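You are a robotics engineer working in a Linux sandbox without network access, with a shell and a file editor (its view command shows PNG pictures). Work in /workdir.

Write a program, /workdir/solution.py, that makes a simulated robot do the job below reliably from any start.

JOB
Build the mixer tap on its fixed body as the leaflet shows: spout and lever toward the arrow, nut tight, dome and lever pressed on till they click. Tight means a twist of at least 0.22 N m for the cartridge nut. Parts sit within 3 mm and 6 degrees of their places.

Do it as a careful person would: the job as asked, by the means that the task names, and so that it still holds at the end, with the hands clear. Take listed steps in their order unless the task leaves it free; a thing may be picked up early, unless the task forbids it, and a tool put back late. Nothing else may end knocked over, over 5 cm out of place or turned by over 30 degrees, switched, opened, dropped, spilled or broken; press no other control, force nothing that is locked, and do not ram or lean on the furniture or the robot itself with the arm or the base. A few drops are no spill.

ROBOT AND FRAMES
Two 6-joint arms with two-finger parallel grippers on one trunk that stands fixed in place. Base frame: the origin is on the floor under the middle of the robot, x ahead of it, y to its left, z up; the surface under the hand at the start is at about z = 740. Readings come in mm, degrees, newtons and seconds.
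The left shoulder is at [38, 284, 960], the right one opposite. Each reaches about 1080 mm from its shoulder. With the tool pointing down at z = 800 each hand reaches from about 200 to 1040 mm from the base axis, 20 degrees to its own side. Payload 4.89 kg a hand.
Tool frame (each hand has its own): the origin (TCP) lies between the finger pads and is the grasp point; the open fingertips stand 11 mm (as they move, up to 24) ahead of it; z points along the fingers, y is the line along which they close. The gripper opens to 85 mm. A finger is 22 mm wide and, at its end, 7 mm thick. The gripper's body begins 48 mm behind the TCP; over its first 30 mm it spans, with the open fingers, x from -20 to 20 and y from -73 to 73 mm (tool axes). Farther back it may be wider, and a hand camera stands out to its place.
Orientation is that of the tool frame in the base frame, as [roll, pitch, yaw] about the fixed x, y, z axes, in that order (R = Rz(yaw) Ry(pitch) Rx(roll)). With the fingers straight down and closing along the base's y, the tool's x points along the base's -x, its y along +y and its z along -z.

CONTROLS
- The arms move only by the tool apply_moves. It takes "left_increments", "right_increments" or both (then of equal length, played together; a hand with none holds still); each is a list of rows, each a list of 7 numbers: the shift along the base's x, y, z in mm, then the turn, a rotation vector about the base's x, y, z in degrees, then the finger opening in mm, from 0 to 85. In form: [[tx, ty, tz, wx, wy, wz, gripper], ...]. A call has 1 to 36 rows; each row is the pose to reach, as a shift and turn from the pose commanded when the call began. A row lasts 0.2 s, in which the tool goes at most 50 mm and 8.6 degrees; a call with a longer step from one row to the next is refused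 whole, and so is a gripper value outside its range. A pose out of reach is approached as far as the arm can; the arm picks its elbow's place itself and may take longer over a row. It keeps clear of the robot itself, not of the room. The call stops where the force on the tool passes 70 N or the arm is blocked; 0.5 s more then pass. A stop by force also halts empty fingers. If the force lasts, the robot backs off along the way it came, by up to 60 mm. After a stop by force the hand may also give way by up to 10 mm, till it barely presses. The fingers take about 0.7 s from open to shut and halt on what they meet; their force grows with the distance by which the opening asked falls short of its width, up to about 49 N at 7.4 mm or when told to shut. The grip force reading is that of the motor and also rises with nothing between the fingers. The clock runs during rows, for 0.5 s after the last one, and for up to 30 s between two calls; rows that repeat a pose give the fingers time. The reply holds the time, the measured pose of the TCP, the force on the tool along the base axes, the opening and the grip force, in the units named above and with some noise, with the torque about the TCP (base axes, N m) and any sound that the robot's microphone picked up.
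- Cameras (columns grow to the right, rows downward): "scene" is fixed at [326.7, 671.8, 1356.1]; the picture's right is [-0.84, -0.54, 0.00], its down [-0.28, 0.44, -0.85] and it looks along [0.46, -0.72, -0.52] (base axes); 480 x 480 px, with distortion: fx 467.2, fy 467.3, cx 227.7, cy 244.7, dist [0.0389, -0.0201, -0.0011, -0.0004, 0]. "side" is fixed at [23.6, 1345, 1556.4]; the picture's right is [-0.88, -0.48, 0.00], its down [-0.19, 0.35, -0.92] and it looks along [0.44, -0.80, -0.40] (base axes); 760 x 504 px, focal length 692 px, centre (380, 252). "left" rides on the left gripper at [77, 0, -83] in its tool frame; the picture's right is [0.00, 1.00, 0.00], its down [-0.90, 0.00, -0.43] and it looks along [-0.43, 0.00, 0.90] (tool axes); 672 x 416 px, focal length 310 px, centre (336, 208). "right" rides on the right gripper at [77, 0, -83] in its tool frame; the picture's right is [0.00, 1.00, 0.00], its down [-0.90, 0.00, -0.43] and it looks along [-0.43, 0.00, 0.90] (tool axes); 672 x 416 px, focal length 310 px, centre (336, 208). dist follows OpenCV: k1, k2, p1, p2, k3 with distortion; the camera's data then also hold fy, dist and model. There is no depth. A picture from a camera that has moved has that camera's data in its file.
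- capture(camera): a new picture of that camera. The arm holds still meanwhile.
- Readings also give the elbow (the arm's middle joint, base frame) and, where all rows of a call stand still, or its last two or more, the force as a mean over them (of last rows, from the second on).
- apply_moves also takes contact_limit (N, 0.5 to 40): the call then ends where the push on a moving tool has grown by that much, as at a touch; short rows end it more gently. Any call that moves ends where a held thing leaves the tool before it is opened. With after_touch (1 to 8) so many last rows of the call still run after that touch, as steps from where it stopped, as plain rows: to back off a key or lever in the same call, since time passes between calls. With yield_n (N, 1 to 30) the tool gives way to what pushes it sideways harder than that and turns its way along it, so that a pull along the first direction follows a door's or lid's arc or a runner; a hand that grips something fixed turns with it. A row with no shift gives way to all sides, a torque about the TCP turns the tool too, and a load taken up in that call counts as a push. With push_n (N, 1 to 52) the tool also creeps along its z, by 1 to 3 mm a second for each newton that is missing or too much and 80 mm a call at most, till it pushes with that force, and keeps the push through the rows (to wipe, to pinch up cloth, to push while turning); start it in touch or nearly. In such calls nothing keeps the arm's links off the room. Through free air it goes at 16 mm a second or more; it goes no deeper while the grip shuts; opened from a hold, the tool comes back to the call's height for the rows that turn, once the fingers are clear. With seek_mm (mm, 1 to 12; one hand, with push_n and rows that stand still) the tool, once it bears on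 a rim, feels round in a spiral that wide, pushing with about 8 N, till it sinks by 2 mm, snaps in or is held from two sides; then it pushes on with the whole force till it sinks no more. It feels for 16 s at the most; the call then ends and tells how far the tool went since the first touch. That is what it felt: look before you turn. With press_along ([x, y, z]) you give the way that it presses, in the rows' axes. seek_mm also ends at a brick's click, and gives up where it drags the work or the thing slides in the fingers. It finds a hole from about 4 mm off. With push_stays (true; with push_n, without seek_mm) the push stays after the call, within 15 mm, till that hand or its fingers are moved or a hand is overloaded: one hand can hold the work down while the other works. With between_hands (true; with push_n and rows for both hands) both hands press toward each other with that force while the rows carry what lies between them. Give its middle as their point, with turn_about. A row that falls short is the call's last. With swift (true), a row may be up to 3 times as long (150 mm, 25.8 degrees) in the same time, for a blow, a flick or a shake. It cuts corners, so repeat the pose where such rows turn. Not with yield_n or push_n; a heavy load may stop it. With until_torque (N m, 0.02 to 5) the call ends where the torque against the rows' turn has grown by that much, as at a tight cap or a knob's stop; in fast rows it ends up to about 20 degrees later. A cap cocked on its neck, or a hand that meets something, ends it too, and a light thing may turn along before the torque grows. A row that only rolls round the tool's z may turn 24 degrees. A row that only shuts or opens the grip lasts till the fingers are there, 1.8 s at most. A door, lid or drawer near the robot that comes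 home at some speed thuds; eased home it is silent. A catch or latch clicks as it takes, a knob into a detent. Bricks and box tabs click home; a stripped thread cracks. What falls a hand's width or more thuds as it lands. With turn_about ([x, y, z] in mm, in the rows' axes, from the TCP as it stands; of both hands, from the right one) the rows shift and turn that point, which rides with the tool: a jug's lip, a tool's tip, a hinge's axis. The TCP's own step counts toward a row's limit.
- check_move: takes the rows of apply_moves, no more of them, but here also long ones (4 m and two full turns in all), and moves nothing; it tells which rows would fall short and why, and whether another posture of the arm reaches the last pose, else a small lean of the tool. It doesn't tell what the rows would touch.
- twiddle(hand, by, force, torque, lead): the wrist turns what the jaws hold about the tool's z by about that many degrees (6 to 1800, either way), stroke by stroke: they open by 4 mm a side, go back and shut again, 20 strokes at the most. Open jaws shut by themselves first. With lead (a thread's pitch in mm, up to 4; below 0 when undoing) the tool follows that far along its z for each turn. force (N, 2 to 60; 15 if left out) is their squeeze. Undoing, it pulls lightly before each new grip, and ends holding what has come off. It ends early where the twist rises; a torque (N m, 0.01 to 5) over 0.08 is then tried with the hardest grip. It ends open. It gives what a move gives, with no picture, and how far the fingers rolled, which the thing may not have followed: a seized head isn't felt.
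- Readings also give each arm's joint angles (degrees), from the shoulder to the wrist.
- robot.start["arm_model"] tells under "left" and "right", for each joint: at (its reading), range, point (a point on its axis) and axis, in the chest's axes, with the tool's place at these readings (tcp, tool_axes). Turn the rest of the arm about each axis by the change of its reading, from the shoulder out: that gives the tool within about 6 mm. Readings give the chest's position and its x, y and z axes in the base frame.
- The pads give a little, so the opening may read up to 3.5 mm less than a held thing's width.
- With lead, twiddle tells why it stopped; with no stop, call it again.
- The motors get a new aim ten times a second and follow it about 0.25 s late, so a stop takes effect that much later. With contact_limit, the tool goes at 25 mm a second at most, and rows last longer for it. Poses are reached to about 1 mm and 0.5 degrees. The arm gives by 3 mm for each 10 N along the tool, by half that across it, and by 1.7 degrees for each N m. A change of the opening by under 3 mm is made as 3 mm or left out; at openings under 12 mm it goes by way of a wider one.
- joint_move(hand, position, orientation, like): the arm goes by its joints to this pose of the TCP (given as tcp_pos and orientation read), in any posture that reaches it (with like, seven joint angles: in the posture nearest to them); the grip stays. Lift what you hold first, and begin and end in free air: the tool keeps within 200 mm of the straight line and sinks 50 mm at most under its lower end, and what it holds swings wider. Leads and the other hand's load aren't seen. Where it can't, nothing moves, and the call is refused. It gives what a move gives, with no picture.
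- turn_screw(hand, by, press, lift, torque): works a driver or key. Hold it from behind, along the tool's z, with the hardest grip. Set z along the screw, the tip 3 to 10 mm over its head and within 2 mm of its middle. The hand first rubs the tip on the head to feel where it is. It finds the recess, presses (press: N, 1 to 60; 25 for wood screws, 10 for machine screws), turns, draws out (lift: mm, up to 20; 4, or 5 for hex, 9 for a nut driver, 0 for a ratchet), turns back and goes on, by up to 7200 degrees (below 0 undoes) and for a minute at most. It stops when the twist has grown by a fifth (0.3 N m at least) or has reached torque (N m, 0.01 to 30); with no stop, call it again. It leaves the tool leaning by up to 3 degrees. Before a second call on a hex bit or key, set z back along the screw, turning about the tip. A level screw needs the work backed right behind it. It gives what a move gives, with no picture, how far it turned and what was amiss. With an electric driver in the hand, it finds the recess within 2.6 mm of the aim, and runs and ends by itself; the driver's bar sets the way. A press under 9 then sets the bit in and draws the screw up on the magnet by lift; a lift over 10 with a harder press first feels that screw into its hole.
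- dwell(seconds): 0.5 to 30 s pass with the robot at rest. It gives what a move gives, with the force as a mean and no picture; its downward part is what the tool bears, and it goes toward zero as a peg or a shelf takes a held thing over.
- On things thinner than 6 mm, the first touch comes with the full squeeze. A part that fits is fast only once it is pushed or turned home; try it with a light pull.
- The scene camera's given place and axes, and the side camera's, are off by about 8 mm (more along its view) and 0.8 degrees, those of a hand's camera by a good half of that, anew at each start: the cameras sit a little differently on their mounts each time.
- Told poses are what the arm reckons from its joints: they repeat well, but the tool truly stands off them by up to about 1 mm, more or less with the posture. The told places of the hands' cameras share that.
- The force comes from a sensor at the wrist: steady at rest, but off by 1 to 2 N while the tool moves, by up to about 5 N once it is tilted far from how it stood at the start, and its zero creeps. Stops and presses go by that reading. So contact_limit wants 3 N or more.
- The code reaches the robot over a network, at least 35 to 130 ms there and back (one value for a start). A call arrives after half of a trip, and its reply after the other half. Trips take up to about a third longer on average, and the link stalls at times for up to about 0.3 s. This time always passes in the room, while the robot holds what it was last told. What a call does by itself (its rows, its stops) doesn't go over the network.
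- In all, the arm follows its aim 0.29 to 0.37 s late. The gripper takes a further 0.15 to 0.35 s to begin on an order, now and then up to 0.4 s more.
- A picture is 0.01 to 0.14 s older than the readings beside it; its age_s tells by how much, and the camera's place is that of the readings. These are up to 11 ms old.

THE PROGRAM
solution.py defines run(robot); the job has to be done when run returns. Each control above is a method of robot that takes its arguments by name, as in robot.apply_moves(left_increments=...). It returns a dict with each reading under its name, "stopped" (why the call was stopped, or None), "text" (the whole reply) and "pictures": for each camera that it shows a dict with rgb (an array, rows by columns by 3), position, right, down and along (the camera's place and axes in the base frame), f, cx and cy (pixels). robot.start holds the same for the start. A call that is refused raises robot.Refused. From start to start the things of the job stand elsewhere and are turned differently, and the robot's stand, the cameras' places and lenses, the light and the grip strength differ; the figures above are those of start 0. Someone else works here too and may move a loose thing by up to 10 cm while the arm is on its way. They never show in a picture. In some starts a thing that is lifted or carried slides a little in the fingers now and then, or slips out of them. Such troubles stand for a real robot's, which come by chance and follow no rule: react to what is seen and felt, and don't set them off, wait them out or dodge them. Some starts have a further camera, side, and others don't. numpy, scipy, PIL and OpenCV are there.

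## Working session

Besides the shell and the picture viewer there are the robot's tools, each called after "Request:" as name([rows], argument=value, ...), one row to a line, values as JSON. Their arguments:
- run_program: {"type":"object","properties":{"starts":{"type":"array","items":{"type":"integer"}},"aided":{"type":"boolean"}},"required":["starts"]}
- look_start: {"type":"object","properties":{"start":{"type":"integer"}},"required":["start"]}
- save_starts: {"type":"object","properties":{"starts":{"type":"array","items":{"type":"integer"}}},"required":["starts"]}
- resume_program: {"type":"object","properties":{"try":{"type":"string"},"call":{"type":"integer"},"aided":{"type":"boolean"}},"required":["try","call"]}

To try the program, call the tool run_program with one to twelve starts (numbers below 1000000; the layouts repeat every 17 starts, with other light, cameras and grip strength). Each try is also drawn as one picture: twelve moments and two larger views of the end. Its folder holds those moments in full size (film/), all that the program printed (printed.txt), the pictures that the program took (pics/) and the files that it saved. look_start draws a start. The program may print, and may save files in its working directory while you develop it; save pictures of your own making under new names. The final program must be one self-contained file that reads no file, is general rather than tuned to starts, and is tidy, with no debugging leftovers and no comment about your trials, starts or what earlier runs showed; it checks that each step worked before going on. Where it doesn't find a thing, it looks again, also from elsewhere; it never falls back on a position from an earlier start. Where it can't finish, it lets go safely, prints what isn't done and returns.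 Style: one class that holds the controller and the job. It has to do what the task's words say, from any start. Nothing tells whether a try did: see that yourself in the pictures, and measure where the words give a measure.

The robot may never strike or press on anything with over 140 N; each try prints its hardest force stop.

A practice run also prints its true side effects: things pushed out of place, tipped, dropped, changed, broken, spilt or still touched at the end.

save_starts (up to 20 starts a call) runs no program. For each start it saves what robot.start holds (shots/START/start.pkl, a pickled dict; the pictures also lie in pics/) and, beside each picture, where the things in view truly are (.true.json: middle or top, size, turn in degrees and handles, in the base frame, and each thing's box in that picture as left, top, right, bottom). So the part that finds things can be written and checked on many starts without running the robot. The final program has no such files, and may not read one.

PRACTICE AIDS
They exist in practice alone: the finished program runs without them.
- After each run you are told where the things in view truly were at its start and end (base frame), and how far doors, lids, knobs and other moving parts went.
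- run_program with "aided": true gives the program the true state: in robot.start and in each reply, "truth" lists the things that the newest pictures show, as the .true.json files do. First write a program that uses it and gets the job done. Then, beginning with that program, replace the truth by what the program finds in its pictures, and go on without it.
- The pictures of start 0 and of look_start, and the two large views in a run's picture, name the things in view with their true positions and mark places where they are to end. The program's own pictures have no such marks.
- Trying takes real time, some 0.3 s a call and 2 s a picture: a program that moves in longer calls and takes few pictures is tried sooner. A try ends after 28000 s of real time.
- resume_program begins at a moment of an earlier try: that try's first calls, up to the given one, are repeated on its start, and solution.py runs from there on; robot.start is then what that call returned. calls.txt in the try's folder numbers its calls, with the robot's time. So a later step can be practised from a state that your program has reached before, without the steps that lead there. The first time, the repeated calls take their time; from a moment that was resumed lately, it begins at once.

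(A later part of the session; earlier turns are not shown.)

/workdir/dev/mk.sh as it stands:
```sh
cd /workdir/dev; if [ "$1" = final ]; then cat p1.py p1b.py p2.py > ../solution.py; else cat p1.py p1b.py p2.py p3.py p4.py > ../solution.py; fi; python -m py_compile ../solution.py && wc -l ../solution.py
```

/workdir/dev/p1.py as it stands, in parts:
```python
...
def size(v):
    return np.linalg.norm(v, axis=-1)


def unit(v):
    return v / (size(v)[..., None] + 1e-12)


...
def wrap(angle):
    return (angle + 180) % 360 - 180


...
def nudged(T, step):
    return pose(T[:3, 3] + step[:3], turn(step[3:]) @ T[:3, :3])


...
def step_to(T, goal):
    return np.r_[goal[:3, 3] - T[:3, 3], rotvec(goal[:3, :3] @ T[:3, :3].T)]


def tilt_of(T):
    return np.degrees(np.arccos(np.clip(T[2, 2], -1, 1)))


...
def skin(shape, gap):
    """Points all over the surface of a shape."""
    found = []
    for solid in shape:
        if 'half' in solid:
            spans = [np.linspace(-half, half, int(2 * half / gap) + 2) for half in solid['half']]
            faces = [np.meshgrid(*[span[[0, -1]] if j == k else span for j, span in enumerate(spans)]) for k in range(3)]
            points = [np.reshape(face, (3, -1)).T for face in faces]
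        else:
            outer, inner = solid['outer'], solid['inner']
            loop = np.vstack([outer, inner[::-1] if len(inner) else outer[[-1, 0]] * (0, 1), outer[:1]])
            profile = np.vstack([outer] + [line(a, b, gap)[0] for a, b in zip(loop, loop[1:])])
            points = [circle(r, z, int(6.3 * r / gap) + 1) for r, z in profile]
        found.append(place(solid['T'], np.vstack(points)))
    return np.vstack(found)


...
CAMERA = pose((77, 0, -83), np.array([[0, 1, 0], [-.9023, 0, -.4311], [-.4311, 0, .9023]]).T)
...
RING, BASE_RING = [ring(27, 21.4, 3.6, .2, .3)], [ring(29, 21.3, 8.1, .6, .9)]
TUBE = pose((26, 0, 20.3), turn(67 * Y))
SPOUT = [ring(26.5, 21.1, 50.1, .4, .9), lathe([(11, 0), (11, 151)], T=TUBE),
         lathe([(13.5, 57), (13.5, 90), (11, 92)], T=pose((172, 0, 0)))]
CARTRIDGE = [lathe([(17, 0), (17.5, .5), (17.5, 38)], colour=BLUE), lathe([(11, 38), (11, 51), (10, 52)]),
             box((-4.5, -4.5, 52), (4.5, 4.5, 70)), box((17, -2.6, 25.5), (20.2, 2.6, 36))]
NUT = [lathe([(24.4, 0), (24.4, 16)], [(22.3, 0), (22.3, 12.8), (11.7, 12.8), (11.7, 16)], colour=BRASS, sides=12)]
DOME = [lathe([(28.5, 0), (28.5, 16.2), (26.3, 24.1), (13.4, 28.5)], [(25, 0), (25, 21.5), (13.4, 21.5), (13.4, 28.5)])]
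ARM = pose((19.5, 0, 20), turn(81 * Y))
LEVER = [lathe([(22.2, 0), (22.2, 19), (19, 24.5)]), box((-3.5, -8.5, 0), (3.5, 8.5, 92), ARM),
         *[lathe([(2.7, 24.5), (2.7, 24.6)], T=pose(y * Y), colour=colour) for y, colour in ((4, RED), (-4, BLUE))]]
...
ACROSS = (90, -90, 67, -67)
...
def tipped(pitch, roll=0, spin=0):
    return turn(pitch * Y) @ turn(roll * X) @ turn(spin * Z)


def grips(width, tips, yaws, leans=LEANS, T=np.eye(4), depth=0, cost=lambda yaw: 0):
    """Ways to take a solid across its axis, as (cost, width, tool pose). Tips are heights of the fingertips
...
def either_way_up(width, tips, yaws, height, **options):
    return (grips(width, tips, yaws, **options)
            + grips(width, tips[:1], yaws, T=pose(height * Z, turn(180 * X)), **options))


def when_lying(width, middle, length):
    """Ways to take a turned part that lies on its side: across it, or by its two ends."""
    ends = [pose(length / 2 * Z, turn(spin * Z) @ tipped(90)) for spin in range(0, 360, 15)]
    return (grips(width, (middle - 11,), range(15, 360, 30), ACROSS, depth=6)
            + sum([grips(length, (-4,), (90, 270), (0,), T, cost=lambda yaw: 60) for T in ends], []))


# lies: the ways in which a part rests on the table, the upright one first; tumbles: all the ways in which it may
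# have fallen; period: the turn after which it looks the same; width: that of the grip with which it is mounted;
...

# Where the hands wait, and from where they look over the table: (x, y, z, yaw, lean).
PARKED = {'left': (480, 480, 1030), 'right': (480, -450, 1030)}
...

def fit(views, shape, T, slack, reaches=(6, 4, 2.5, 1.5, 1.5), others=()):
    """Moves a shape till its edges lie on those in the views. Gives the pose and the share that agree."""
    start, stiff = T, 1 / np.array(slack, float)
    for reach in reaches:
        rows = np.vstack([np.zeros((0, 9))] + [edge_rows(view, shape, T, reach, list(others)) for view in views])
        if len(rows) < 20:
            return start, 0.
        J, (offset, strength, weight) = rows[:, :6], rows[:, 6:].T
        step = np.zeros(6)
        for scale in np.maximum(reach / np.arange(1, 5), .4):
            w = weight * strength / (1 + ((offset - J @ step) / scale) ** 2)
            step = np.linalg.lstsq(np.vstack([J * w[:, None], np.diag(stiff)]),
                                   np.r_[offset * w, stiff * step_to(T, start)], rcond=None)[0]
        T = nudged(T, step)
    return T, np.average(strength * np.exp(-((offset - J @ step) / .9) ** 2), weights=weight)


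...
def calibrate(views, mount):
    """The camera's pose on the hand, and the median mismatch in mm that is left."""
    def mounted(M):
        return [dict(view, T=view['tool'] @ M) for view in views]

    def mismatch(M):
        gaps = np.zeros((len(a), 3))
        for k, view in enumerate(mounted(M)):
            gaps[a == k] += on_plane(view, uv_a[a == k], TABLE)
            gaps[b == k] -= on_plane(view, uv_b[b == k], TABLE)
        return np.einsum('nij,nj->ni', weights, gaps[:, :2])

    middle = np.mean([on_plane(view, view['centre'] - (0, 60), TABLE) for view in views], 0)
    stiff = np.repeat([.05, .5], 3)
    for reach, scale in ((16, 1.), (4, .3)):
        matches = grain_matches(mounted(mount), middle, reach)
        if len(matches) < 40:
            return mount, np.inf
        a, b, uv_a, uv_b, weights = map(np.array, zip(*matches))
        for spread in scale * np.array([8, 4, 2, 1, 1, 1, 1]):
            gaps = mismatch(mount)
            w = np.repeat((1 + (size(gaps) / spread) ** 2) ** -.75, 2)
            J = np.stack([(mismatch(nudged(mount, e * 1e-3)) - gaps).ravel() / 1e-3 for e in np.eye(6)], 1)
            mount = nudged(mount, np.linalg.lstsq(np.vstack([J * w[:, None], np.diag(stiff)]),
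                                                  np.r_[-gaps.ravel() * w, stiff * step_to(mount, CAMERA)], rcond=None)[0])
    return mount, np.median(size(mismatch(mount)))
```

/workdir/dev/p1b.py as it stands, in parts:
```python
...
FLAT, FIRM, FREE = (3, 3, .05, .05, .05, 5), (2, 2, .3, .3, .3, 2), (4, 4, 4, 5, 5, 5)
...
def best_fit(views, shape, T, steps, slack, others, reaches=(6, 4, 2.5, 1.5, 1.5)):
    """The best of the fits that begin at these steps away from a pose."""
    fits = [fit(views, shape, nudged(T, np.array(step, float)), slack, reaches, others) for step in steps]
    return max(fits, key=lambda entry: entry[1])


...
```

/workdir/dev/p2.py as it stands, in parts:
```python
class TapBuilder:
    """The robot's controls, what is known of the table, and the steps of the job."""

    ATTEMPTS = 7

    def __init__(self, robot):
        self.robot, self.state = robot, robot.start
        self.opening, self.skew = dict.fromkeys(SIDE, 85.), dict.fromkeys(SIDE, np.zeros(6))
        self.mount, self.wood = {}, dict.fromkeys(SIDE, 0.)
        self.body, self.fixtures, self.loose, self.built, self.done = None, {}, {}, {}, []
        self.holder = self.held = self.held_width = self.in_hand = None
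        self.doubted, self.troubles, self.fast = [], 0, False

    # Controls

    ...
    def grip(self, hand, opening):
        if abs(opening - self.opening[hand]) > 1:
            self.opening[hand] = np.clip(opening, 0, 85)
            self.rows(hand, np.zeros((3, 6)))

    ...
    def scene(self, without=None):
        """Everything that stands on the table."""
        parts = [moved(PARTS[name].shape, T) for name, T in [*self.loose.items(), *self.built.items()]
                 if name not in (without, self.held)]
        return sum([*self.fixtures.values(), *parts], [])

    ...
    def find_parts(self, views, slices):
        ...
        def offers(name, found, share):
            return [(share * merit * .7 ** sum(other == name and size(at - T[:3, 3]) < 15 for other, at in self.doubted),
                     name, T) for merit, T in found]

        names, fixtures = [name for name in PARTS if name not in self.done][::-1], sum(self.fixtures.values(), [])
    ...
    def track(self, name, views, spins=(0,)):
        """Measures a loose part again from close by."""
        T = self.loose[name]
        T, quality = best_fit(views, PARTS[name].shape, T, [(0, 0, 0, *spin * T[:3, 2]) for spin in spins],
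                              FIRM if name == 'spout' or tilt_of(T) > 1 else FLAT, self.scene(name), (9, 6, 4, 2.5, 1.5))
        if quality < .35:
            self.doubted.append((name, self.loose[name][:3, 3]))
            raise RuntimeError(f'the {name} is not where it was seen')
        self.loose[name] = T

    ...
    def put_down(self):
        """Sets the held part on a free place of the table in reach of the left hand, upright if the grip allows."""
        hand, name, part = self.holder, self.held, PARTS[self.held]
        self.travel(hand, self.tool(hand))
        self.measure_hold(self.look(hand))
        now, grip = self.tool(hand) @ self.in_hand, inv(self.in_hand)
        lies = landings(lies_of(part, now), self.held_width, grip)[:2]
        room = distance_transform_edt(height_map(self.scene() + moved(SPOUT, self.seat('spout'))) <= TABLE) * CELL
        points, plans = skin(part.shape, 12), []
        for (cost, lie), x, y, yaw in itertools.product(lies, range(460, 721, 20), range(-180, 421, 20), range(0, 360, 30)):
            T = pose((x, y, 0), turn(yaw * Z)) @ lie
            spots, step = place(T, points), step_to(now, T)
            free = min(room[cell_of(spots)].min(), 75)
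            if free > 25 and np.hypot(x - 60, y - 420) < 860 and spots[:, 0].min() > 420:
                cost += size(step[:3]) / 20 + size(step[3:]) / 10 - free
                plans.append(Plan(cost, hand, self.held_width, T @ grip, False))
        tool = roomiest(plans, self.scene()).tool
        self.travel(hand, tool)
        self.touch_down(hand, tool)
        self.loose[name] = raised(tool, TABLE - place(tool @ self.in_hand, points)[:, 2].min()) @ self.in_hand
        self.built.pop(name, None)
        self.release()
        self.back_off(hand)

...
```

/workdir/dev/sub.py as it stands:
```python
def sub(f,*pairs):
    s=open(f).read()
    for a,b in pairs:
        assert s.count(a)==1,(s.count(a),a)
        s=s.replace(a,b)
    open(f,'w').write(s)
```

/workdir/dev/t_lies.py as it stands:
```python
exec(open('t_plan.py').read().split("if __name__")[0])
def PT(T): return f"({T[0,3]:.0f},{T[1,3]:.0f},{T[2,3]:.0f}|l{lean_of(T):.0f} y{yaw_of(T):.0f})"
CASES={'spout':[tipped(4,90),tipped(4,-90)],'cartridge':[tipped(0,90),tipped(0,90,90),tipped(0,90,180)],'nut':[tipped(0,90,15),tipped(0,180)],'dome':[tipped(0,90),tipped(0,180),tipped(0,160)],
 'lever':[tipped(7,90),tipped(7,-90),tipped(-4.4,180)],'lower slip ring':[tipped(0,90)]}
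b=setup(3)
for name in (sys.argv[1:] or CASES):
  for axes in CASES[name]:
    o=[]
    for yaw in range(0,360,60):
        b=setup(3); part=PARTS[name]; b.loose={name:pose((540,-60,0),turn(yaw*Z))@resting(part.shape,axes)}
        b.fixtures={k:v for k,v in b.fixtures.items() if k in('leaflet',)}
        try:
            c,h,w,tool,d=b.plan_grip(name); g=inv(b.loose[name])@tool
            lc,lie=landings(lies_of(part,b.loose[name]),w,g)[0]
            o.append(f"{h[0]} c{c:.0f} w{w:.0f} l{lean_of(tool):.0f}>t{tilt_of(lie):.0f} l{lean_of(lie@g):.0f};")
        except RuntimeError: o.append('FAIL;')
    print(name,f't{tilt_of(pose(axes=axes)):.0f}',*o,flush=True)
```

```bash
cd /workdir/dev && cat > e6.py <<'EOF'
from sub import sub
s=open('p1.py').read()
a=s.index('# lies: the ways in which'); b=s.index('# Where the hands wait')
s=s[:a]+'''# width: that of the grip with which a part is mounted; lies: the ways in which it is set down, the upright one
# first; tumbles: the ways in which it may have fallen; period: the turn after which it looks the same, if it is
# not round; seat: the height of its foot over that of the body; proud: how far above this it first bears;
# aim: its yaw from the arrow, if that matters.
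Part = collections.namedtuple('Part', 'shape grips width lies tumbles seat period proud aim', defaults=(0, 0, None))
ALL_ROUND = range(0, 360, 10)
SIDEWISE = [side + yaw for side in (90, 270) for yaw in range(-30, 31, 10)]
UPRIGHT, ON_EDGE = [tipped(0)], [tipped(0, 90, spin) for spin in range(15, 360, 30)]
ON_SIDE, TOPPLING_UPRIGHT = [tipped(7, 90), tipped(7, -90)], [tipped(0, 38), tipped(0, -38)]
TILTS = [tipped(0, roll) for roll in range(0, 181, 15)]
ROLLS = [tipped(pitch, roll) for pitch in range(-32, 33, 8) for roll in range(0, 360, 30)]
SLIP_RING = Part(RING, grips(53, (-3, .3), ALL_ROUND), width=53, lies=UPRIGHT, tumbles=TILTS[:6], seat=8)
PARTS = {
    'base ring': SLIP_RING._replace(shape=BASE_RING, grips=grips(57, (-3, .8), ALL_ROUND), width=57, seat=0),
    'lower slip ring': SLIP_RING,
    'spout': Part(
        SPOUT, grips(53, (36.2,), SIDEWISE, cost=lambda yaw: abs(wrap(2 * yaw - 180)) / 4)
        + grips(22, (45, 25, 70), range(0, 360, 15), ACROSS, TUBE, depth=5),
        width=53, lies=[tipped(18.4), tipped(4, 90), tipped(4, -90)], tumbles=[R @ tipped(20) for R in ROLLS],
        seat=12, period=360, aim=0),
    'upper slip ring': SLIP_RING._replace(seat=62),
    'cartridge': Part(
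        CARTRIDGE, grips(9, (53.5,), range(0, 360, 90), (0,)) + grips(36, (14, 22), ALL_ROUND) + when_lying(36, 16, 70),
        width=9, lies=UPRIGHT, tumbles=TILTS[:10], seat=44, period=360, proud=19, aim=90),
    'nut': Part(
        NUT, either_way_up(49, (2.5, 6), range(15, 360, 30), 16) + when_lying(49, 8, 16),
        width=49, lies=UPRIGHT + ON_EDGE, tumbles=TILTS, seat=70, period=30, proud=6),
    'dome': Part(
        DOME, either_way_up(56, (3,), range(15, 360, 15), 18) + when_lying(56, 8, 28),
        width=56, lies=UPRIGHT + ON_EDGE, tumbles=TILTS, seat=67, proud=1),
    'lever': Part(
        LEVER, either_way_up(43.6, (3,), ALL_ROUND, 16, cost=lambda yaw: abs(wrap(2 * yaw)) / 8)
        + grips(43.6, (-7,), (90, 270), (90, -90), depth=6)
        + grips(17, (10, 35, 60), (0, 180), ACROSS, ARM, depth=4, cost=lambda yaw: 60)
        + grips(7, (10, 35, 60), (90, 270), ACROSS, ARM, depth=7, cost=lambda yaw: 60),
        width=43.6, lies=UPRIGHT + TOPPLING_UPRIGHT + ON_SIDE, tumbles=ROLLS, seat=97, period=360, proud=.5, aim=0),
}

'''+s[b:]
open('p1.py','w').write(s)
sub('p1.py',
("""            faces = [np.meshgrid(*[span[[0, -1]] if j == k else span for j, span in enumerate(spans)]) for k in range(3)]
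""","""            faces = [np.meshgrid(*spans[:k], spans[k][[0, -1]], *spans[k + 1:]) for k in range(3)]
"""),
("""def unit(v):""","""def solve(J, errors, weights, stiff, prior):
    \"\"\"The step that best makes up for the weighted errors, while springs of this stiffness pull it to the prior.\"\"\"
    rows = np.vstack([J * weights[:, None], np.diag(stiff)])
    return np.linalg.lstsq(rows, np.r_[errors * weights, stiff * prior], rcond=None)[0]


def unit(v):"""),
("""            step = np.linalg.lstsq(np.vstack([J * w[:, None], np.diag(stiff)]),
                                   np.r_[offset * w, stiff * step_to(T, start)], rcond=None)[0]
""","""            step = solve(J, offset, w, stiff, step_to(T, start))
"""),
("""            mount = nudged(mount, np.linalg.lstsq(np.vstack([J * w[:, None], np.diag(stiff)]),
                                                  np.r_[-gaps.ravel() * w, stiff * step_to(mount, CAMERA)], rcond=None)[0])
""","""            mount = nudged(mount, solve(J, -gaps.ravel(), w, stiff, step_to(mount, CAMERA)))
"""))
s=open('p1.py').read()
a=s.index('def solve('); b=s.index('def unit(v)')
f=s[a:b]; s=s[:a]+s[b:]; s=s.replace('def fit(views',f+'def fit(views'); open('p1.py','w').write(s)
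sub('p2.py',
("""            return [(share * merit * .7 ** sum(other == name and size(at - T[:3, 3]) < 15 for other, at in self.doubted),
                     name, T) for merit, T in found]
""","""            return [(share * merit * .7 ** sum(size(at - T[:3, 3]) < 15 for at in self.doubted[name]), name, T)
                    for merit, T in found]
"""),
("self.doubted, self.troubles, self.fast = [], 0, False","self.doubted, self.troubles, self.fast = collections.defaultdict(list), 0, False"),
("""        T, quality = best_fit(views, PARTS[name].shape, T, [(0, 0, 0, *spin * T[:3, 2]) for spin in spins],
                              FIRM if name == 'spout' or tilt_of(T) > 1 else FLAT, self.scene(name), (9, 6, 4, 2.5, 1.5))
        if quality < .35:
            self.doubted.append((name, self.loose[name][:3, 3]))
""","""        steps = [(0, 0, 0, *spin * T[:3, 2]) for spin in spins]
        slack = FIRM if name == 'spout' or tilt_of(T) > 1 else FLAT
        T, quality = best_fit(views, PARTS[name].shape, T, steps, slack, self.scene(name), (9, 6, 4, 2.5, 1.5))
        if quality < .35:
            self.doubted[name].append(self.loose[name][:3, 3])
"""),
("""            self.doubted.append((name, self.loose[name][:3, 3]))
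            self.grip(""","""            self.doubted[name].append(self.loose[name][:3, 3])
            self.grip("""),
("""        for (cost, lie), x, y, yaw in itertools.product(lies, range(460, 721, 20), range(-180, 421, 20), range(0, 360, 30)):
""","""        places = itertools.product(range(460, 721, 20), range(-180, 421, 20), range(0, 360, 30))
        for (cost, lie), (x, y, yaw) in itertools.product(lies, places):
"""),
("""    \"\"\"The robot's controls, what is known of the table, and the steps of the job.\"\"\"
""","""    \"\"\"The robot's controls, what is known of the table, and the steps of the job.

    A part is loose (at a measured pose), held (at the pose in_hand in the tool's frame) or built (at its seat).
    A step that does not work out raises an error, upon which the table is surveyed anew.
    \"\"\"
"""))
EOF
python e6.py; sed -i "s/CASES={'spout':\[tipped(4,90),tipped(4,-90)\]/CASES={'spout':[tipped(4,90),tipped(4,-90),tipped(14,180)]/" t_lies.py; awk 'length>120{print FILENAME": "FNR": "length": "$0}' p1.py p1b.py p2.py; python t_lies.py spout lever & python t_plan.py | cut -c1-200; wait; sh mk.sh
```

```text
spout t90 l c165 w53 l42>t18 l51; l c164 w53 l42>t18 l51; l c163 w53 l42>t18 l51; l c165 w53 l42>t18 l51; l c164 w53 l42>t18 l51; l c163 w53 l42>t18 l51;
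spout t90 l c165 w53 l42>t18 l51; l c163 w53 l42>t18 l51; l c164 w53 l42>t18 l51; l c165 w53 l42>t18 l51; r c163 w53 l42>t18 l51; l c164 w53 l42>t18 l51;
spout t166 l c934 w22 l37>t166 l37; l c936 w22 l37>t166 l37; l c936 w22 l37>t166 l37; l c934 w22 l37>t166 l37; l c936 w22 l37>t166 l37; r c936 w22 l37>t166 l37;
lever t90 l c283 w44 l7>t38 l52; r c285 w44 l7>t38 l52; l c285 w44 l7>t38 l52; l c283 w44 l7>t38 l52; l c282 w44 l7>t38 l52; l c282 w44 l7>t38 l52;
lever t90 l c283 w44 l7>t38 l52; l c282 w44 l7>t38 l52; l c282 w44 l7>t38 l52; l c283 w44 l7>t38 l52; r c285 w44 l7>t38 l52; l c285 w44 l7>t38 l52;
lever t176 l c542 w44 l42>t90 l51; l c541 w44 l42>t90 l51; l c542 w44 l42>t90 l51; l c543 w44 l42>t90 l51; l c542 w44 l42>t90 l51; l c541 w44 l42>t90 l51;
0 bas D c2 w57 y10 l0; low r c72 w53 y170 l0; spo D c9 w53 y-90 l0; upp r c72 w53 y-0 l0; car D c1 w9 y-90 l0; nut r c86 w49 y-165 l8; dom l c102 w56 y90 l16; lev D c1 w44 y-0 l0; 5s
1 bas D c1 w57 y170 l0; low D c2 w53 y180 l0; spo D c3 w53 y-90 l0; upp D c2 w53 y180 l0; car D c2 w9 y90 l0; nut D c0 w49 y165 l0; dom D c0 w56 y-30 l0; lev D c0 w44 y180 l0; 4s
2 bas D c2 w57 y10 l0; low D c2 w53 y0 l0; spo D c22 w53 y-90 l0; upp D c2 w53 y0 l0; car r c70 w36 y180 l0; nut D c0 w49 y-105 l0; dom D c0 w56 y15 l0; lev D c2 w44 y-0 l0; 4s
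3 bas D c2 w57 y10 l0; low D c2 w53 y0 l0; spo D c22 w53 y-90 l0; upp D c2 w53 y0 l0; car r c70 w36 y150 l0; nut D c0 w49 y135 l0; dom r c86 w56 y75 l8; lev D c0 w44 y180 l0; 4s
4 bas D c2 w57 y170 l0; low D c2 w53 y180 l0; spo D c10 w53 y100 l0; upp D c2 w53 y180 l0; car l c86 w36 y-160 l8; nut D c4 w49 y-75 l0; dom D c0 w56 y135 l0; lev D c2 w44 y180 l0; 3s
5 bas D c2 w57 y10 l0; low r c72 w53 y0 l0; spo D c6 w53 y90 l0; upp r c72 w53 y0 l0; car l c70 w36 y150 l0; nut r c70 w49 y-105 l0; dom l c86 w56 y-45 l8; lev D c0 w44 y180 l0; 4s
6 bas D c2 w57 y10 l0; low D c2 w53 y-0 l0; spo D c20 w53 y90 l0; upp r c72 w53 y-0 l0; car r c70 w9 y90 l0; nut r c70 w49 y-165 l0; dom r c70 w56 y-120 l0; lev l c88 w44 y180 l8; 3s
7 bas D c2 w57 y10 l0; low D c2 w53 y0 l0; spo D c21 w53 y-90 l0; upp r c72 w53 y0 l0; car D c1 w9 y-90 l0; nut D c0 w49 y-15 l0; dom r c70 w56 y30 l0; lev D c1 w44 y180 l0; 3s
8 bas D c1 w57 y10 l0; low D c2 w53 y-0 l0; spo D c19 w53 y-90 l0; upp D c2 w53 y-0 l0; car l c70 w36 y70 l0; nut r c70 w49 y15 l0; dom r c70 w56 y75 l0; lev D c2 w44 y0 l0; 3s
9 bas D c2 w57 y10 l0; low D c2 w53 y-0 l0; spo D c22 w53 y-90 l0; upp D c2 w53 y-0 l0; car l c170 w36 y0 l40; nut r c70 w49 y45 l0; dom D c0 w56 y45 l0; lev D c9 w44 y-30 l0; 5s
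10 bas D c2 w57 y170 l0; low D c2 w53 y180 l0; spo D c15 w53 y-90 l0; upp D c2 w53 y180 l0; car D c1 w9 y180 l0; nut D c0 w49 y-75 l0; dom r c70 w56 y-60 l0; lev D c0 w44 y180 l0; 3s
11 bas D c1 w57 y10 l0; low D c1 w53 y10 l0; spo D c20 w53 y-90 l0; upp r c71 w53 y10 l0; car D c0 w9 y90 l0; nut D c0 w49 y-165 l0; dom r c70 w56 y180 l0; lev D c1 w44 y180 l0; 3s
12 bas D c2 w57 y10 l0; low D c2 w53 y-0 l0; spo D c14 w53 y-90 l0; upp D c2 w53 y-0 l0; car r c70 w36 y150 l0; nut D c0 w49 y-105 l0; dom D c0 w56 y-60 l0; lev D c2 w44 y-0 l0; 3s
13 bas D c1 w57 y10 l0; low D c1 w53 y10 l0; spo D c5 w53 y-90 l0; upp D c2 w53 y0 l0; car D c1 w9 y-90 l0; nut D c4 w49 y165 l0; dom r c70 w56 y-90 l0; lev D c7 w44 y-20 l0; 3s
14 bas D c1 w57 y10 l0; low D c2 w53 y0 l0; spo D c4 w53 y-90 l0; upp r c72 w53 y0 l0; car l c102 w36 y-10 l16; nut l c87 w49 y165 l8; dom r c70 w56 y15 l0; lev l c124 w44 y-170 l24; 4s
15 bas D c1 w57 y170 l0; low D c1 w53 y170 l0; spo D c4 w53 y-90 l0; upp D c2 w53 y180 l0; car l c86 w36 y70 l8; nut r c70 w49 y-75 l0; dom r c119 w56 y60 l24; lev D c1 w44 y180 l0; 3s
16 bas D c2 w57 y10 l0; low D c2 w53 y-0 l0; spo D c26 w53 y-90 l0; upp D c2 w53 y-0 l0; car D c1 w9 y-90 l0; nut D c0 w49 y-135 l0; dom r c70 w56 y15 l0; lev D c1 w44 y180 l0; 3s
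1433 ../solution.py
```

```bash
cd /workdir/dev && sed -i "s/tipped(14,180)/tipped(-13.7,180)/" t_lies.py; python t_lies.py spout | tail -1
```

```text
spout t166 r c486 w22 l46>t90 l47; l c488 w22 l46>t90 l47; l c488 w22 l46>t90 l47; l c486 w22 l46>t90 l47; r c488 w22 l46>t90 l47; l c488 w22 l46>t90 l47;
```

Request:
run_program(starts=[66,67,68,69])

```text
start 66: the program ran to its end; ended at 1636 s after 624 calls; force stops 0; side effects: none; picture: runs/027_start66/film.png
truly, at the start (base frame, mm): base ring middle [702.0, 80.0, 765.0], turned -111.0 degrees; slip ring middle [672.0, 1.0, 763.0], turned -111.0 degrees; slip ring middle [642.0, -79.0, 763.0], turned -111.0 degrees; swivel spout middle [804.0, 575.0, 804.0], turned 175.0 degrees; tap cartridge middle [920.0, 131.0, 775.0], turned 15.0 degrees; cartridge nut middle [859.0, -176.0, 748.0], turned 84.0 degrees; dome cover middle [969.0, -10.0, 754.0], turned -33.0 degrees; tap lever middle [748.0, 432.0, 759.0], turned 29.0 degrees; ring rest middle [672.0, 1.0, 750.0], turned -111.0 degrees
truly, at the end (base frame, mm): base ring middle [775.0, 220.0, 782.0], turned -165.0 degrees; slip ring middle [775.0, 220.0, 842.0], turned 177.0 degrees; slip ring middle [775.0, 220.0, 788.0], turned -165.0 degrees; swivel spout middle [775.0, 300.0, 835.0], turned -90.0 degrees; tap cartridge middle [774.0, 220.0, 857.0], turned -90.0 degrees; cartridge nut middle [775.0, 220.0, 856.0], turned 79.0 degrees; dome cover middle [562.0, 108.0, 768.0], turned -89.0 degrees; tap lever middle [748.0, 432.0, 759.0], turned 29.0 degrees; spout peg middle [778.0, 577.0, 775.0], turned -95.0 degrees
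Trouble with the dome: the dome left the fingers.
Trouble with the dome: the dome is not where it was seen.
Trouble with the dome: the dome is not where it was seen.
Trouble with the dome: the dome is not where it was seen.
Trouble with the dome: the dome is not where it was seen.
Trouble with the dome: the dome was not found.
Trouble with the dome: the dome is not where it was seen.
Not done: dome, lever.
END t=1636 cpu=383 pics=178 troubles=7

start 67: the program ran to its end; ended at 930 s after 382 calls; force stops 0; side effects: none; picture: runs/027_start67/film.png
truly, at the start (base frame, mm): base ring middle [654.0, 27.0, 765.0], turned -79.0 degrees; slip ring middle [671.0, -56.0, 763.0], turned -79.0 degrees; slip ring middle [688.0, -140.0, 763.0], turned -79.0 degrees; swivel spout middle [778.0, 571.0, 774.0], turned 85.0 degrees; tap cartridge middle [692.0, 177.0, 775.0], turned -159.0 degrees; cartridge nut middle [818.0, 58.0, 748.0], turned 125.0 degrees; dome cover middle [885.0, -170.0, 754.0], turned -22.0 degrees; tap lever middle [893.0, 357.0, 759.0], turned 58.0 degrees; ring rest middle [671.0, -56.0, 750.0], turned -79.0 degrees
truly, at the end (base frame, mm): base ring middle [775.0, 220.0, 782.0], turned -11.0 degrees; slip ring middle [775.0, 219.0, 788.0], turned 3.0 degrees; slip ring middle [775.0, 220.0, 842.0], turned 0.0 degrees; swivel spout middle [775.0, 300.0, 836.0], turned -90.0 degrees; tap cartridge middle [774.0, 220.0, 857.0], turned -90.0 degrees; cartridge nut middle [775.0, 220.0, 856.0], turned 130.0 degrees; dome cover middle [775.0, 220.0, 859.0], turned -7.0 degrees; tap lever middle [775.0, 264.0, 894.0], turned -90.0 degrees
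Trouble with the dome: the left hand was stopped as it rose.
The tap is built.
END t=930 cpu=150 pics=92 troubles=1

start 68: the program ran to its end; ended at 1678 s after 658 calls; force stops 0; side effects: none; picture: runs/027_start68/film.png
truly, at the start (base frame, mm): base ring middle [801.0, -38.0, 765.0], turned -85.0 degrees; slip ring middle [808.0, -123.0, 763.0], turned -85.0 degrees; slip ring middle [815.0, -208.0, 763.0], turned -85.0 degrees; swivel spout middle [689.0, 205.0, 782.0], turned 110.0 degrees; tap cartridge middle [676.0, -70.0, 775.0], turned 139.0 degrees; cartridge nut middle [927.0, -81.0, 748.0], turned 172.0 degrees; dome cover middle [923.0, 13.0, 754.0], turned -92.0 degrees; tap lever middle [888.0, 281.0, 759.0], turned 149.0 degrees
truly, at the end (base frame, mm): base ring middle [775.0, 120.0, 782.0], turned -4.0 degrees; slip ring middle [775.0, 120.0, 788.0], turned -86.0 degrees; slip ring middle [775.0, 120.0, 842.0], turned 175.0 degrees; swivel spout middle [775.0, 200.0, 836.0], turned -90.0 degrees; tap cartridge middle [774.0, 120.0, 857.0], turned -90.0 degrees; cartridge nut middle [775.0, 120.0, 856.0], turned 58.0 degrees; dome cover middle [775.0, 120.0, 859.0], turned 167.0 degrees; tap lever middle [776.0, 164.0, 894.0], turned -90.0 degrees; spout peg middle [810.0, 450.0, 775.0], turned -90.0 degrees
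Trouble with the upper slip ring: the upper slip ring does not lie right in the fingers.
Trouble with the upper slip ring: the upper slip ring left the fingers.
Trouble with the dome: the left hand was stopped as it rose.
Trouble with the lever: the lever does not lie right in the fingers.
The tap is built.
END t=1678 cpu=424 pics=167 troubles=4

start 69: the program ran to its end; ended at 735 s after 303 calls; force stops 0; side effects: none; picture: runs/027_start69/film.png
truly, at the start (base frame, mm): base ring middle [571.0, 41.0, 765.0], turned -111.0 degrees; slip ring middle [541.0, -39.0, 763.0], turned -111.0 degrees; slip ring middle [511.0, -118.0, 763.0], turned -111.0 degrees; swivel spout middle [588.0, 330.0, 787.0], turned -177.0 degrees; tap cartridge middle [693.0, 64.0, 775.0], turned 72.0 degrees; cartridge nut middle [786.0, -84.0, 748.0], turned -174.0 degrees; dome cover middle [793.0, 89.0, 754.0], turned 25.0 degrees; tap lever middle [827.0, 290.0, 759.0], turned 6.0 degrees; ring rest middle [541.0, -39.0, 750.0], turned -111.0 degrees; spout peg middle [710.0, 550.0, 775.0], turned -90.0 degrees
truly, at the end (base frame, mm): base ring middle [675.0, 220.0, 782.0], turned -170.0 degrees; slip ring middle [675.0, 219.0, 788.0], turned 180.0 degrees; slip ring middle [675.0, 219.0, 842.0], turned 179.0 degrees; swivel spout middle [676.0, 300.0, 836.0], turned -91.0 degrees; tap cartridge middle [674.0, 220.0, 857.0], turned -90.0 degrees; cartridge nut middle [675.0, 220.0, 856.0], turned -172.0 degrees; dome cover middle [675.0, 220.0, 859.0], turned 9.0 degrees; tap lever middle [675.0, 264.0, 894.0], turned -89.0 degrees; spout peg middle [710.0, 550.0, 775.0], turned -90.0 degrees
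The tap is built.
END t=735 cpu=90 pics=70 troubles=0
```

```bash
cd /workdir/runs; grep -v "^   \(measure_tap\|lug\|force\)\|push_n" 027_start66/log.txt | cut -c1-230 | awk '/ON TAP nut/{f=1} f' | grep -v "upright \['lever" | uniq | head -70
```

```text
   ON TAP nut dz -0.3 yaw 3.6
   plan right c119 w56 (967.7,-11.9,765.6|l24.0 y30.0) direct=False
take ('dome',) [270] t=705 cpu=111
   plan right c119 w56 (967.7,-11.9,765.6|l24.0 y30.0) direct=False
   track x1 pic[64] q0.55 d[-0.45  1.51 -0.   -0.    0.    0.  ] -> (969.5,-9.1,740.0|t0.0 y-0.0)
   plan right c119 w56 (967.2,-10.4,765.6|l24.0 y30.0) direct=False
   track x1 pic[65] q0.52 d[ 1.44  1.08  0.01 -0.    0.01 -0.01] -> (970.9,-8.0,740.0|t0.0 y-0.0)
   shut w55.7 f34.9 F[0.3, 0.3, 2.4]
put_down () [283] t=734 cpu=112
   hold x28 pic[66] stiff q0.48 d[-0.2   0.18 -0.34 -0.   -0.    0.53] best q0.48 d[-0.2   0.18 -0.34 -0.   -0.    0.53] -> (8.5,0.2,24.5|l24.0 y32.8)
   SLIP at [724.5, 108.1, 818.2]
   [287] right {} [724.5, 108.1, 818.2] F[0.7, 0.4, 1.2] w46.4   stopped in row 12 (right hand): the held thing left the tool; the commanded
Trouble with the dome: the dome left the fingers.
map_table () [288] t=749 cpu=119
   upright ['dome'] 0.18(763.7,94.0,740.0|t0.0 y0.0) 0.14(1030.2,462.8,778.0|t0.0 y0.0) 0.14(1006.3,176.3,758.0|t0.0 y-0.0)
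   lodged 0.11(761.7,226.9,869.1|t15.0 y60.0) 0.11(763.9,227.7,877.2|t20.6 y-44.2) 0.10(767.0,232.8,862.4|t9.0 y51.9)
   fallen ['dome'] 0.55(766.0,93.5,774.7|t158.5 y-77.0) 0.34(764.8,92.7,747.0|t14.0 y-104.8) 0.34(758.6,94.0,753.8|t25.6 y89.1)
   body (775.9,219.2,778.0|t0.0 y90.4) lever(788.5,452.8,740.0|t0.0 y-151.6) dome(766.0,93.5,774.7|t158.5 y-77.0) ['base ring', 'lower slip ring', 'spout', 'upper slip ring', 'cartridge', 'nut']
   plan left c500 w56 (761.1,93.4,784.4|l18.5 y-1.2) direct=False
take ('dome',) [330] t=835 cpu=160
   plan left c500 w56 (761.1,93.4,784.4|l18.5 y-1.2) direct=False
   track x1 pic[84] q0.66 d[-0.26 -0.47 -0.04 -0.01  0.05  0.25] -> (765.7,93.0,774.6|t158.4 y-76.7)
   plan left c503 w56 (761.1,90.8,784.2|l20.2 y11.2) direct=False
   track x1 pic[85] q0.46 d[ 0.12  0.07  0.03 -0.07  0.49  1.31] -> (765.9,93.1,774.7|t158.0 y-75.4)
   shut w56.0 f37.3 F[1.0, 1.1, 1.6]
put_down () [341] t=886 cpu=161
   hold x28 pic[86] stiff q0.58 d[ 0.13 -0.47  0.02 -0.    0.    0.86] best q0.58 d[ 0.13 -0.47  0.02 -0.    0.    0.86] -> (-1.8,-0.5,10.0|l140.0 y90.9)
   [347] left {'contact_limit': 4} [580.3, 118.5, 775.2] F[-2.7, -2.5, 1.3] w56.0   stopped in row 10 (left hand): the force on the tool changed by as much as 
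   down (607.9,112.9,796.7|l51.6 y18.3) (479.8,-449.3,1030.2|l0.1 y-0.3) dome(574.9,120.0,768.5|t90.0 y-90.0)
take ('dome',) [349] t=906 cpu=165
   plan left c161 w56 (550.5,120.0,779.2|l42.0 y-0.0) direct=False
   track x1 pic[87] q0.16 d[ 0.56  1.88  0.03  0.    0.01 -1.22] -> (575.5,121.9,768.5|t90.0 y-91.2)
Trouble with the dome: the dome is not where it was seen.
map_table () [355] t=918 cpu=166
   upright ['dome'] 0.15(787.3,444.8,740.0|t0.0 y0.0) 0.12(1004.9,256.0,740.0|t0.0 y-0.0) 0.11(1012.3,382.6,740.0|t0.0 y0.0)
   lodged 0.13(768.5,229.1,855.2|t25.8 y-64.0) 0.10(773.4,234.5,870.1|t5.3 y24.1) 0.10(774.3,233.7,868.5|t16.2 y-112.0)
   fallen ['dome'] 0.21(811.4,320.3,768.9|t85.5 y93.7) 0.20(810.3,321.6,769.2|t68.1 y78.9) 0.20(994.9,149.2,776.5|t104.0 y-87.5)
   body (775.9,219.2,778.0|t0.0 y90.4) lever(788.1,452.9,740.0|t0.0 y-151.4) dome(994.9,149.2,776.5|t104.0 y-87.5) ['base ring', 'lower slip ring', 'spout', 'upper slip ring', 'cartridge', 'nut']
   plan left c453 w56 (983.8,152.4,787.5|l20.9 y2.7) direct=False
take ('dome',) [398] t=1008 cpu=209
   plan left c453 w56 (983.8,152.4,787.5|l20.9 y2.7) direct=False
   track x1 pic[105] q0.16 d[ 3.28 -0.8   0.07  0.    0.04 -0.64] -> (998.2,148.4,776.6|t103.9 y-88.1)
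Trouble with the dome: the dome is not where it was seen.
map_table () [404] t=1050 cpu=210
   upright ['dome'] 0.15(1006.3,176.7,758.0|t0.0 y0.0) 0.14(1027.7,463.0,778.0|t0.0 y0.0) 0.12(789.3,445.5,740.0|t0.0 y0.0)
   lodged 0.11(768.4,219.2,876.9|t14.1 y160.0) 0.11(771.1,230.1,869.4|t22.6 y36.2) 0.10(768.0,227.0,876.8|t33.2 y8.3)
   fallen ['dome'] 0.26(1011.6,111.1,763.2|t92.0 y0.6) 0.23(995.4,110.5,785.4|t87.5 y-6.4) 0.22(999.4,103.4,773.2|t105.3 y1.5)
   body (775.9,219.2,778.0|t0.0 y90.4) lever(788.1,453.0,740.0|t0.0 y-151.2) dome(997.5,178.4,770.4|t90.7 y-88.3) ['base ring', 'lower slip ring', 'spout', 'upper slip ring', 'cartridge', 'nut']
   plan left c484 w56 (984.7,181.3,782.5|l27.8 y8.0) direct=False
take ('dome',) [448] t=1142 cpu=248
   plan left c484 w56 (984.7,181.3,782.5|l27.8 y8.0) direct=False
   track x1 pic[123] q0.22 d[-0.57  0.98 -0.03  0.   -0.   -0.94] -> (996.9,179.4,770.3|t90.7 y-89.3)
Trouble with the dome: the dome is not where it was seen.
map_table () [454] t=1183 cpu=248
   upright ['dome'] 0.15(785.0,445.4,740.0|t0.0 y-0.0) 0.15(1026.0,454.5,778.0|t0.0 y-0.0) 0.14(1004.4,175.4,758.0|t0.0 y-0.0)
   lodged 0.11(781.4,229.3,853.4|t23.9 y-104.2) 0.09(769.9,229.3,852.0|t6.4 y-159.9) 0.08(769.1,236.9,862.4|t18.1 y-112.1)
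   fallen ['dome'] 0.20(793.2,313.1,811.4|t104.6 y-94.0) 0.20(770.8,320.4,806.5|t77.1 y80.7) 0.20(768.5,315.9,806.9|t87.1 y90.7)
   body (775.9,219.2,778.0|t0.0 y90.4) lever(788.2,452.9,740.0|t0.0 y-151.4) dome(793.2,313.1,811.4|t104.6 y-94.0) ['base ring', 'lower slip ring', 'spout', 'upper slip ring', 'cartridge', 'nut']
swing (np.float64(50.0),) [498] t=1275 cpu=293
take ('dome',) [505] t=1324 cpu=293
   plan left c503 w56 (797.0,315.4,823.0|l29.9 y165.4) direct=False
   track x1 pic[141] q0.14 d[ 1.19 -1.61 -0.03 -0.   -0.01  0.23] -> (794.4,311.5,811.3|t104.6 y-93.8)
Trouble with the dome: the dome is not where it was seen.
map_table () [512] t=1340 cpu=294
   upright ['dome'] 0.16(786.9,444.7,740.0|t0.0 y0.0) 0.15(1006.5,176.5,758.0|t0.0 y0.0) 0.13(1030.3,458.8,778.0|t0.0 y0.0)
   lodged 0.11(780.2,204.2,869.4|t13.8 y144.0) 0.10(779.5,205.7,861.5|t2.8 y-148.0) 0.10(784.1,204.6,852.1|t27.7 y36.0)
   fallen ['dome'] 0.25(1010.4,109.1,767.5|t89.3 y-7.9) 0.24(996.3,181.1,770.4|t118.5 y69.4) 0.23(1006.7,178.0,772.3|t85.2 y-84.8)
   body (775.9,219.2,778.0|t0.0 y90.4) lever(788.2,453.0,740.0|t0.0 y-151.2) ['base ring', 'lower slip ring', 'spout', 'upper slip ring', 'cartridge', 'nut']
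Trouble with the dome: the dome was not found.
map_table () [556] t=1433 cpu=342
```

```bash
cd /workdir/runs && for s in 67 68; do echo == $s; grep -B12 -A1 "^Trouble" 027_start$s/log.txt | grep -v "^   \(measure_tap\|lug\|upright\)" | cut -c1-230; done
```

```text
== 67
   hold x2 pic[64] stiff q0.65 d[-0.21  0.07  0.26 -0.   -0.    0.  ] best q0.66 d[-0.38  0.08  0.29 -0.   -0.23 -0.03] -> (0.0,-0.1,23.5|l0.0 y-15.0)
   force [ 0.  -0.1  0.5] z 909.3
   [265] left {'contact_limit': 5} [775.5, 219.8, 870.2] F[-0.6, 0.0, 1.3] w55.9   stopped in row 3 (left hand): the force on the tool changed by as much as w
   hold x2 pic[65] stiff q0.68 d[-0.45 -0.02  0.43 -0.    0.    0.  ] best q0.69 d[-0.2  -0.    0.26 -0.    0.58  0.13] -> (-0.4,-0.1,24.0|l0.0 y-15.0)
   lower True left -0.1 at (776.7,219.7,845.9|t0.3 y15.2)
press_on ('dome',) [267] t=672 cpu=102
   [274] left {'contact_limit': 4} [774.8, 219.6, 897.4] F[-0.1, 0.0, 2.2] w29.6   stopped in row 9 (left hand): the force on the tool changed by as much as w
   [275] left {'push_n': 15} [775.1, 219.3, 897.2] F[-2.5, 0.4, 14.8] w29.9   
   [276] left {'push_n': 24} [775.2, 219.1, 896.9] F[-5.0, 0.9, 24.5] w30.4   
   [277] left {'push_n': 33} [774.6, 218.8, 895.1] F[-7.9, -1.2, 32.0] w33.2 snap  
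   [278] left {} [774.3, 219.5, 912.0] F[0.0, -0.1, 0.5] w31.3   stopped in row 5 (left hand): the held thing left the tool; the commanded p
Trouble with the dome: the left hand was stopped as it rose.
map_table () [278] t=694 cpu=102
== 68
present ('upper slip ring',) [197] t=462 cpu=127
   hold x28 pic[47] stiff q0.29 d[-0.13  0.17  0.02  0.   -0.   -0.51] best q0.50 d[ 2.38 -0.21  0.07  0.   -0.57 -0.07] -> (0.5,-0.4,20.2|l0.5 y-0.6)
   hold x28 pic[48] stiff q0.49 d[-0.06  0.3  -0.13  0.   -0.   -0.1 ] best q0.51 d[-0.17  0.36  0.05 -0.   -1.19 -0.09] -> (0.4,-0.1,20.1|l0.5 y-0.7)
   force [ 0.2 -0.1 -0.3] z 892.7
   [210] left {'contact_limit': 5} [774.0, 119.1, 873.2] F[0.5, -0.5, -0.2] w53.6   stopped in row 2 (left hand): the force on the tool changed by as much as w
   force [1.8 0.6 5. ] z 873.1
   hold x28 pic[49] stiff q0.46 d[ 1.6  -0.09  0.05 -0.   -0.   -0.  ] best q0.54 d[-0.69 -0.05 -0.04 -0.   -3.12  1.16] -> (2.0,-0.1,20.1|l0.5 y-0.7)
   lower False left 10.6 at (773.3,119.7,852.4|t0.3 y0.4)
present ('upper slip ring',) [213] t=495 cpu=143
   hold x28 pic[50] stiff q0.26 d[-0.72  0.35  0.03  0.   -0.   -0.01] best q0.56 d[-2.9   0.02 -0.25  0.01 -5.41  1.23] -> (-0.9,-0.1,19.9|l17.0 y0.5)
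Trouble with the upper slip ring: the upper slip ring does not lie right in the fingers.
put_down () [216] t=504 cpu=148
--
   fallen ['upper slip ring'] 1.27(599.3,159.8,740.9|t1.4 y165.0) 0.84(599.2,159.8,741.3|t2.7 y-0.2) 0.31(599.3,160.1,747.7|t20.1 y-149.1)
   body (775.5,119.7,778.0|t0.0 y90.2) upper slip ring(599.1,159.7,740.0|t0.0 y-0.0) nut(926.8,-81.4,740.0|t0.0 y20.4) dome(923.6,12.6,740.0|t0.0 y0.0) lever(851.1,303.4,740.0|t0.0 y-31.1) cartridge(675.1,-71.5,740.0|t0.0 y-145.9)
   plan left c20 w53 (599.1,159.7,760.7|l0.0 y50.0) direct=True
take ('upper slip ring',) [270] t=622 cpu=189
   plan left c20 w53 (599.1,159.7,760.7|l0.0 y50.0) direct=True
   track x1 pic[69] q0.75 d[ 0.22  0.35 -0.   -0.    0.    0.  ] -> (599.4,160.0,740.0|t0.0 y-0.0)
   plan left c20 w53 (599.4,160.0,760.7|l0.0 y50.0) direct=True
   track x1 pic[70] q0.64 d[ 0.11 -0.49 -0.01 -0.01  0.   -0.  ] -> (599.5,159.5,740.0|t0.0 y-0.0)
   shut w52.8 f25.6 F[-2.6, 0.5, 8.9]
present ('upper slip ring',) [282] t=674 cpu=190
   SLIP at [597.9, 158.6, 809.6]
   [283] left {} [597.9, 158.6, 809.6] F[0.4, 0.1, -0.7] w47.2   stopped in row 7 (left hand): the held thing left the tool; the commanded p
Trouble with the upper slip ring: the upper slip ring left the fingers.
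map_table () [283] t=676 cpu=190
--
   hold x28 pic[118] stiff q0.52 d[ 0.35 -0.08 -0.01  0.   -0.    0.  ] best q0.58 d[ 0.1  -0.17 -0.04 -0.   -0.82 -0.2 ] -> (0.5,-0.1,22.9|l0.0 y105.0)
   hold x28 pic[119] stiff q0.52 d[ 0.19 -0.08 -0.16  0.   -0.    0.  ] best q0.61 d[ 3.53 -0.02  0.16 -0.   -0.96 -0.21] -> (-0.0,-0.1,23.0|l1.0 y104.8)
   force [ 0.1 -0.2 -0.4] z 909.5
   hold x28 pic[120] stiff q0.48 d[-0.03  0.02  0.01  0.    0.    0.  ] best q0.57 d[ 0.09  0.03 -0.09 -0.    0.98  0.  ] -> (0.1,-0.1,22.9|l0.0 y104.8)
   lower True left 0.0 at (776.3,120.3,846.0|t0.7 y-104.9)
press_on ('dome',) [495] t=1277 cpu=288
   [502] left {'contact_limit': 4} [774.2, 119.3, 897.3] F[0.2, -0.5, 0.2] w30.4   stopped in row 8 (left hand): the force on the tool changed by as much as w
   [503] left {'push_n': 15} [774.6, 119.5, 897.0] F[-0.6, -1.0, 15.0] w30.8   
   [504] left {'push_n': 24} [774.1, 119.9, 896.4] F[-2.9, 1.3, 22.6] w28.8 snap  
   [505] left {} [773.8, 120.1, 914.2] F[0.0, -0.2, -0.3] w30.0   stopped in row 4 (left hand): the held thing left the tool; the commanded p
Trouble with the dome: the left hand was stopped as it rose.
map_table () [505] t=1295 cpu=288
--
   ON TAP dome dz 0.5 yaw -0.0
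   find_on_tap x2 pic[139] q0.46 d[ 0.   -0.    0.3   0.    0.   -0.01] -> (775.6,120.1,845.3|t0.0 y-104.8)
   ON TAP dome dz 0.3 yaw -0.0
   plan left c0 w43.6 (851.0,303.4,765.0|l0.0 y148.8) direct=True
take ('lever',) [556] t=1426 cpu=335
   plan left c0 w43.6 (851.0,303.4,765.0|l0.0 y148.8) direct=True
   track x1 pic[140] q0.56 d[ 0.09  0.82  0.   -0.   -0.   -0.05] -> (851.1,304.3,740.0|t0.0 y-31.2)
   plan left c4 w43.6 (851.1,304.3,765.0|l0.0 y-31.2) direct=True
   track x1 pic[141] q0.59 d[ 0.59 -0.95  0.01  0.    0.    0.56] -> (851.7,303.3,740.0|t0.0 y-30.7)
   shut w43.6 f40.0 F[0.1, -0.6, 0.1]
present ('lever',) [567] t=1451 cpu=336
   hold x28 pic[142] stiff q0.54 d[ 0.2  -0.08  0.05 -0.    0.   -0.1 ] best q0.64 d[ 1.26 -0.15  0.17 -0.01 -6.56 -1.04] -> (0.3,-0.1,25.2|l5.4 y-1.0)
Trouble with the lever: the lever does not lie right in the fingers.
put_down () [570] t=1458 cpu=340
```

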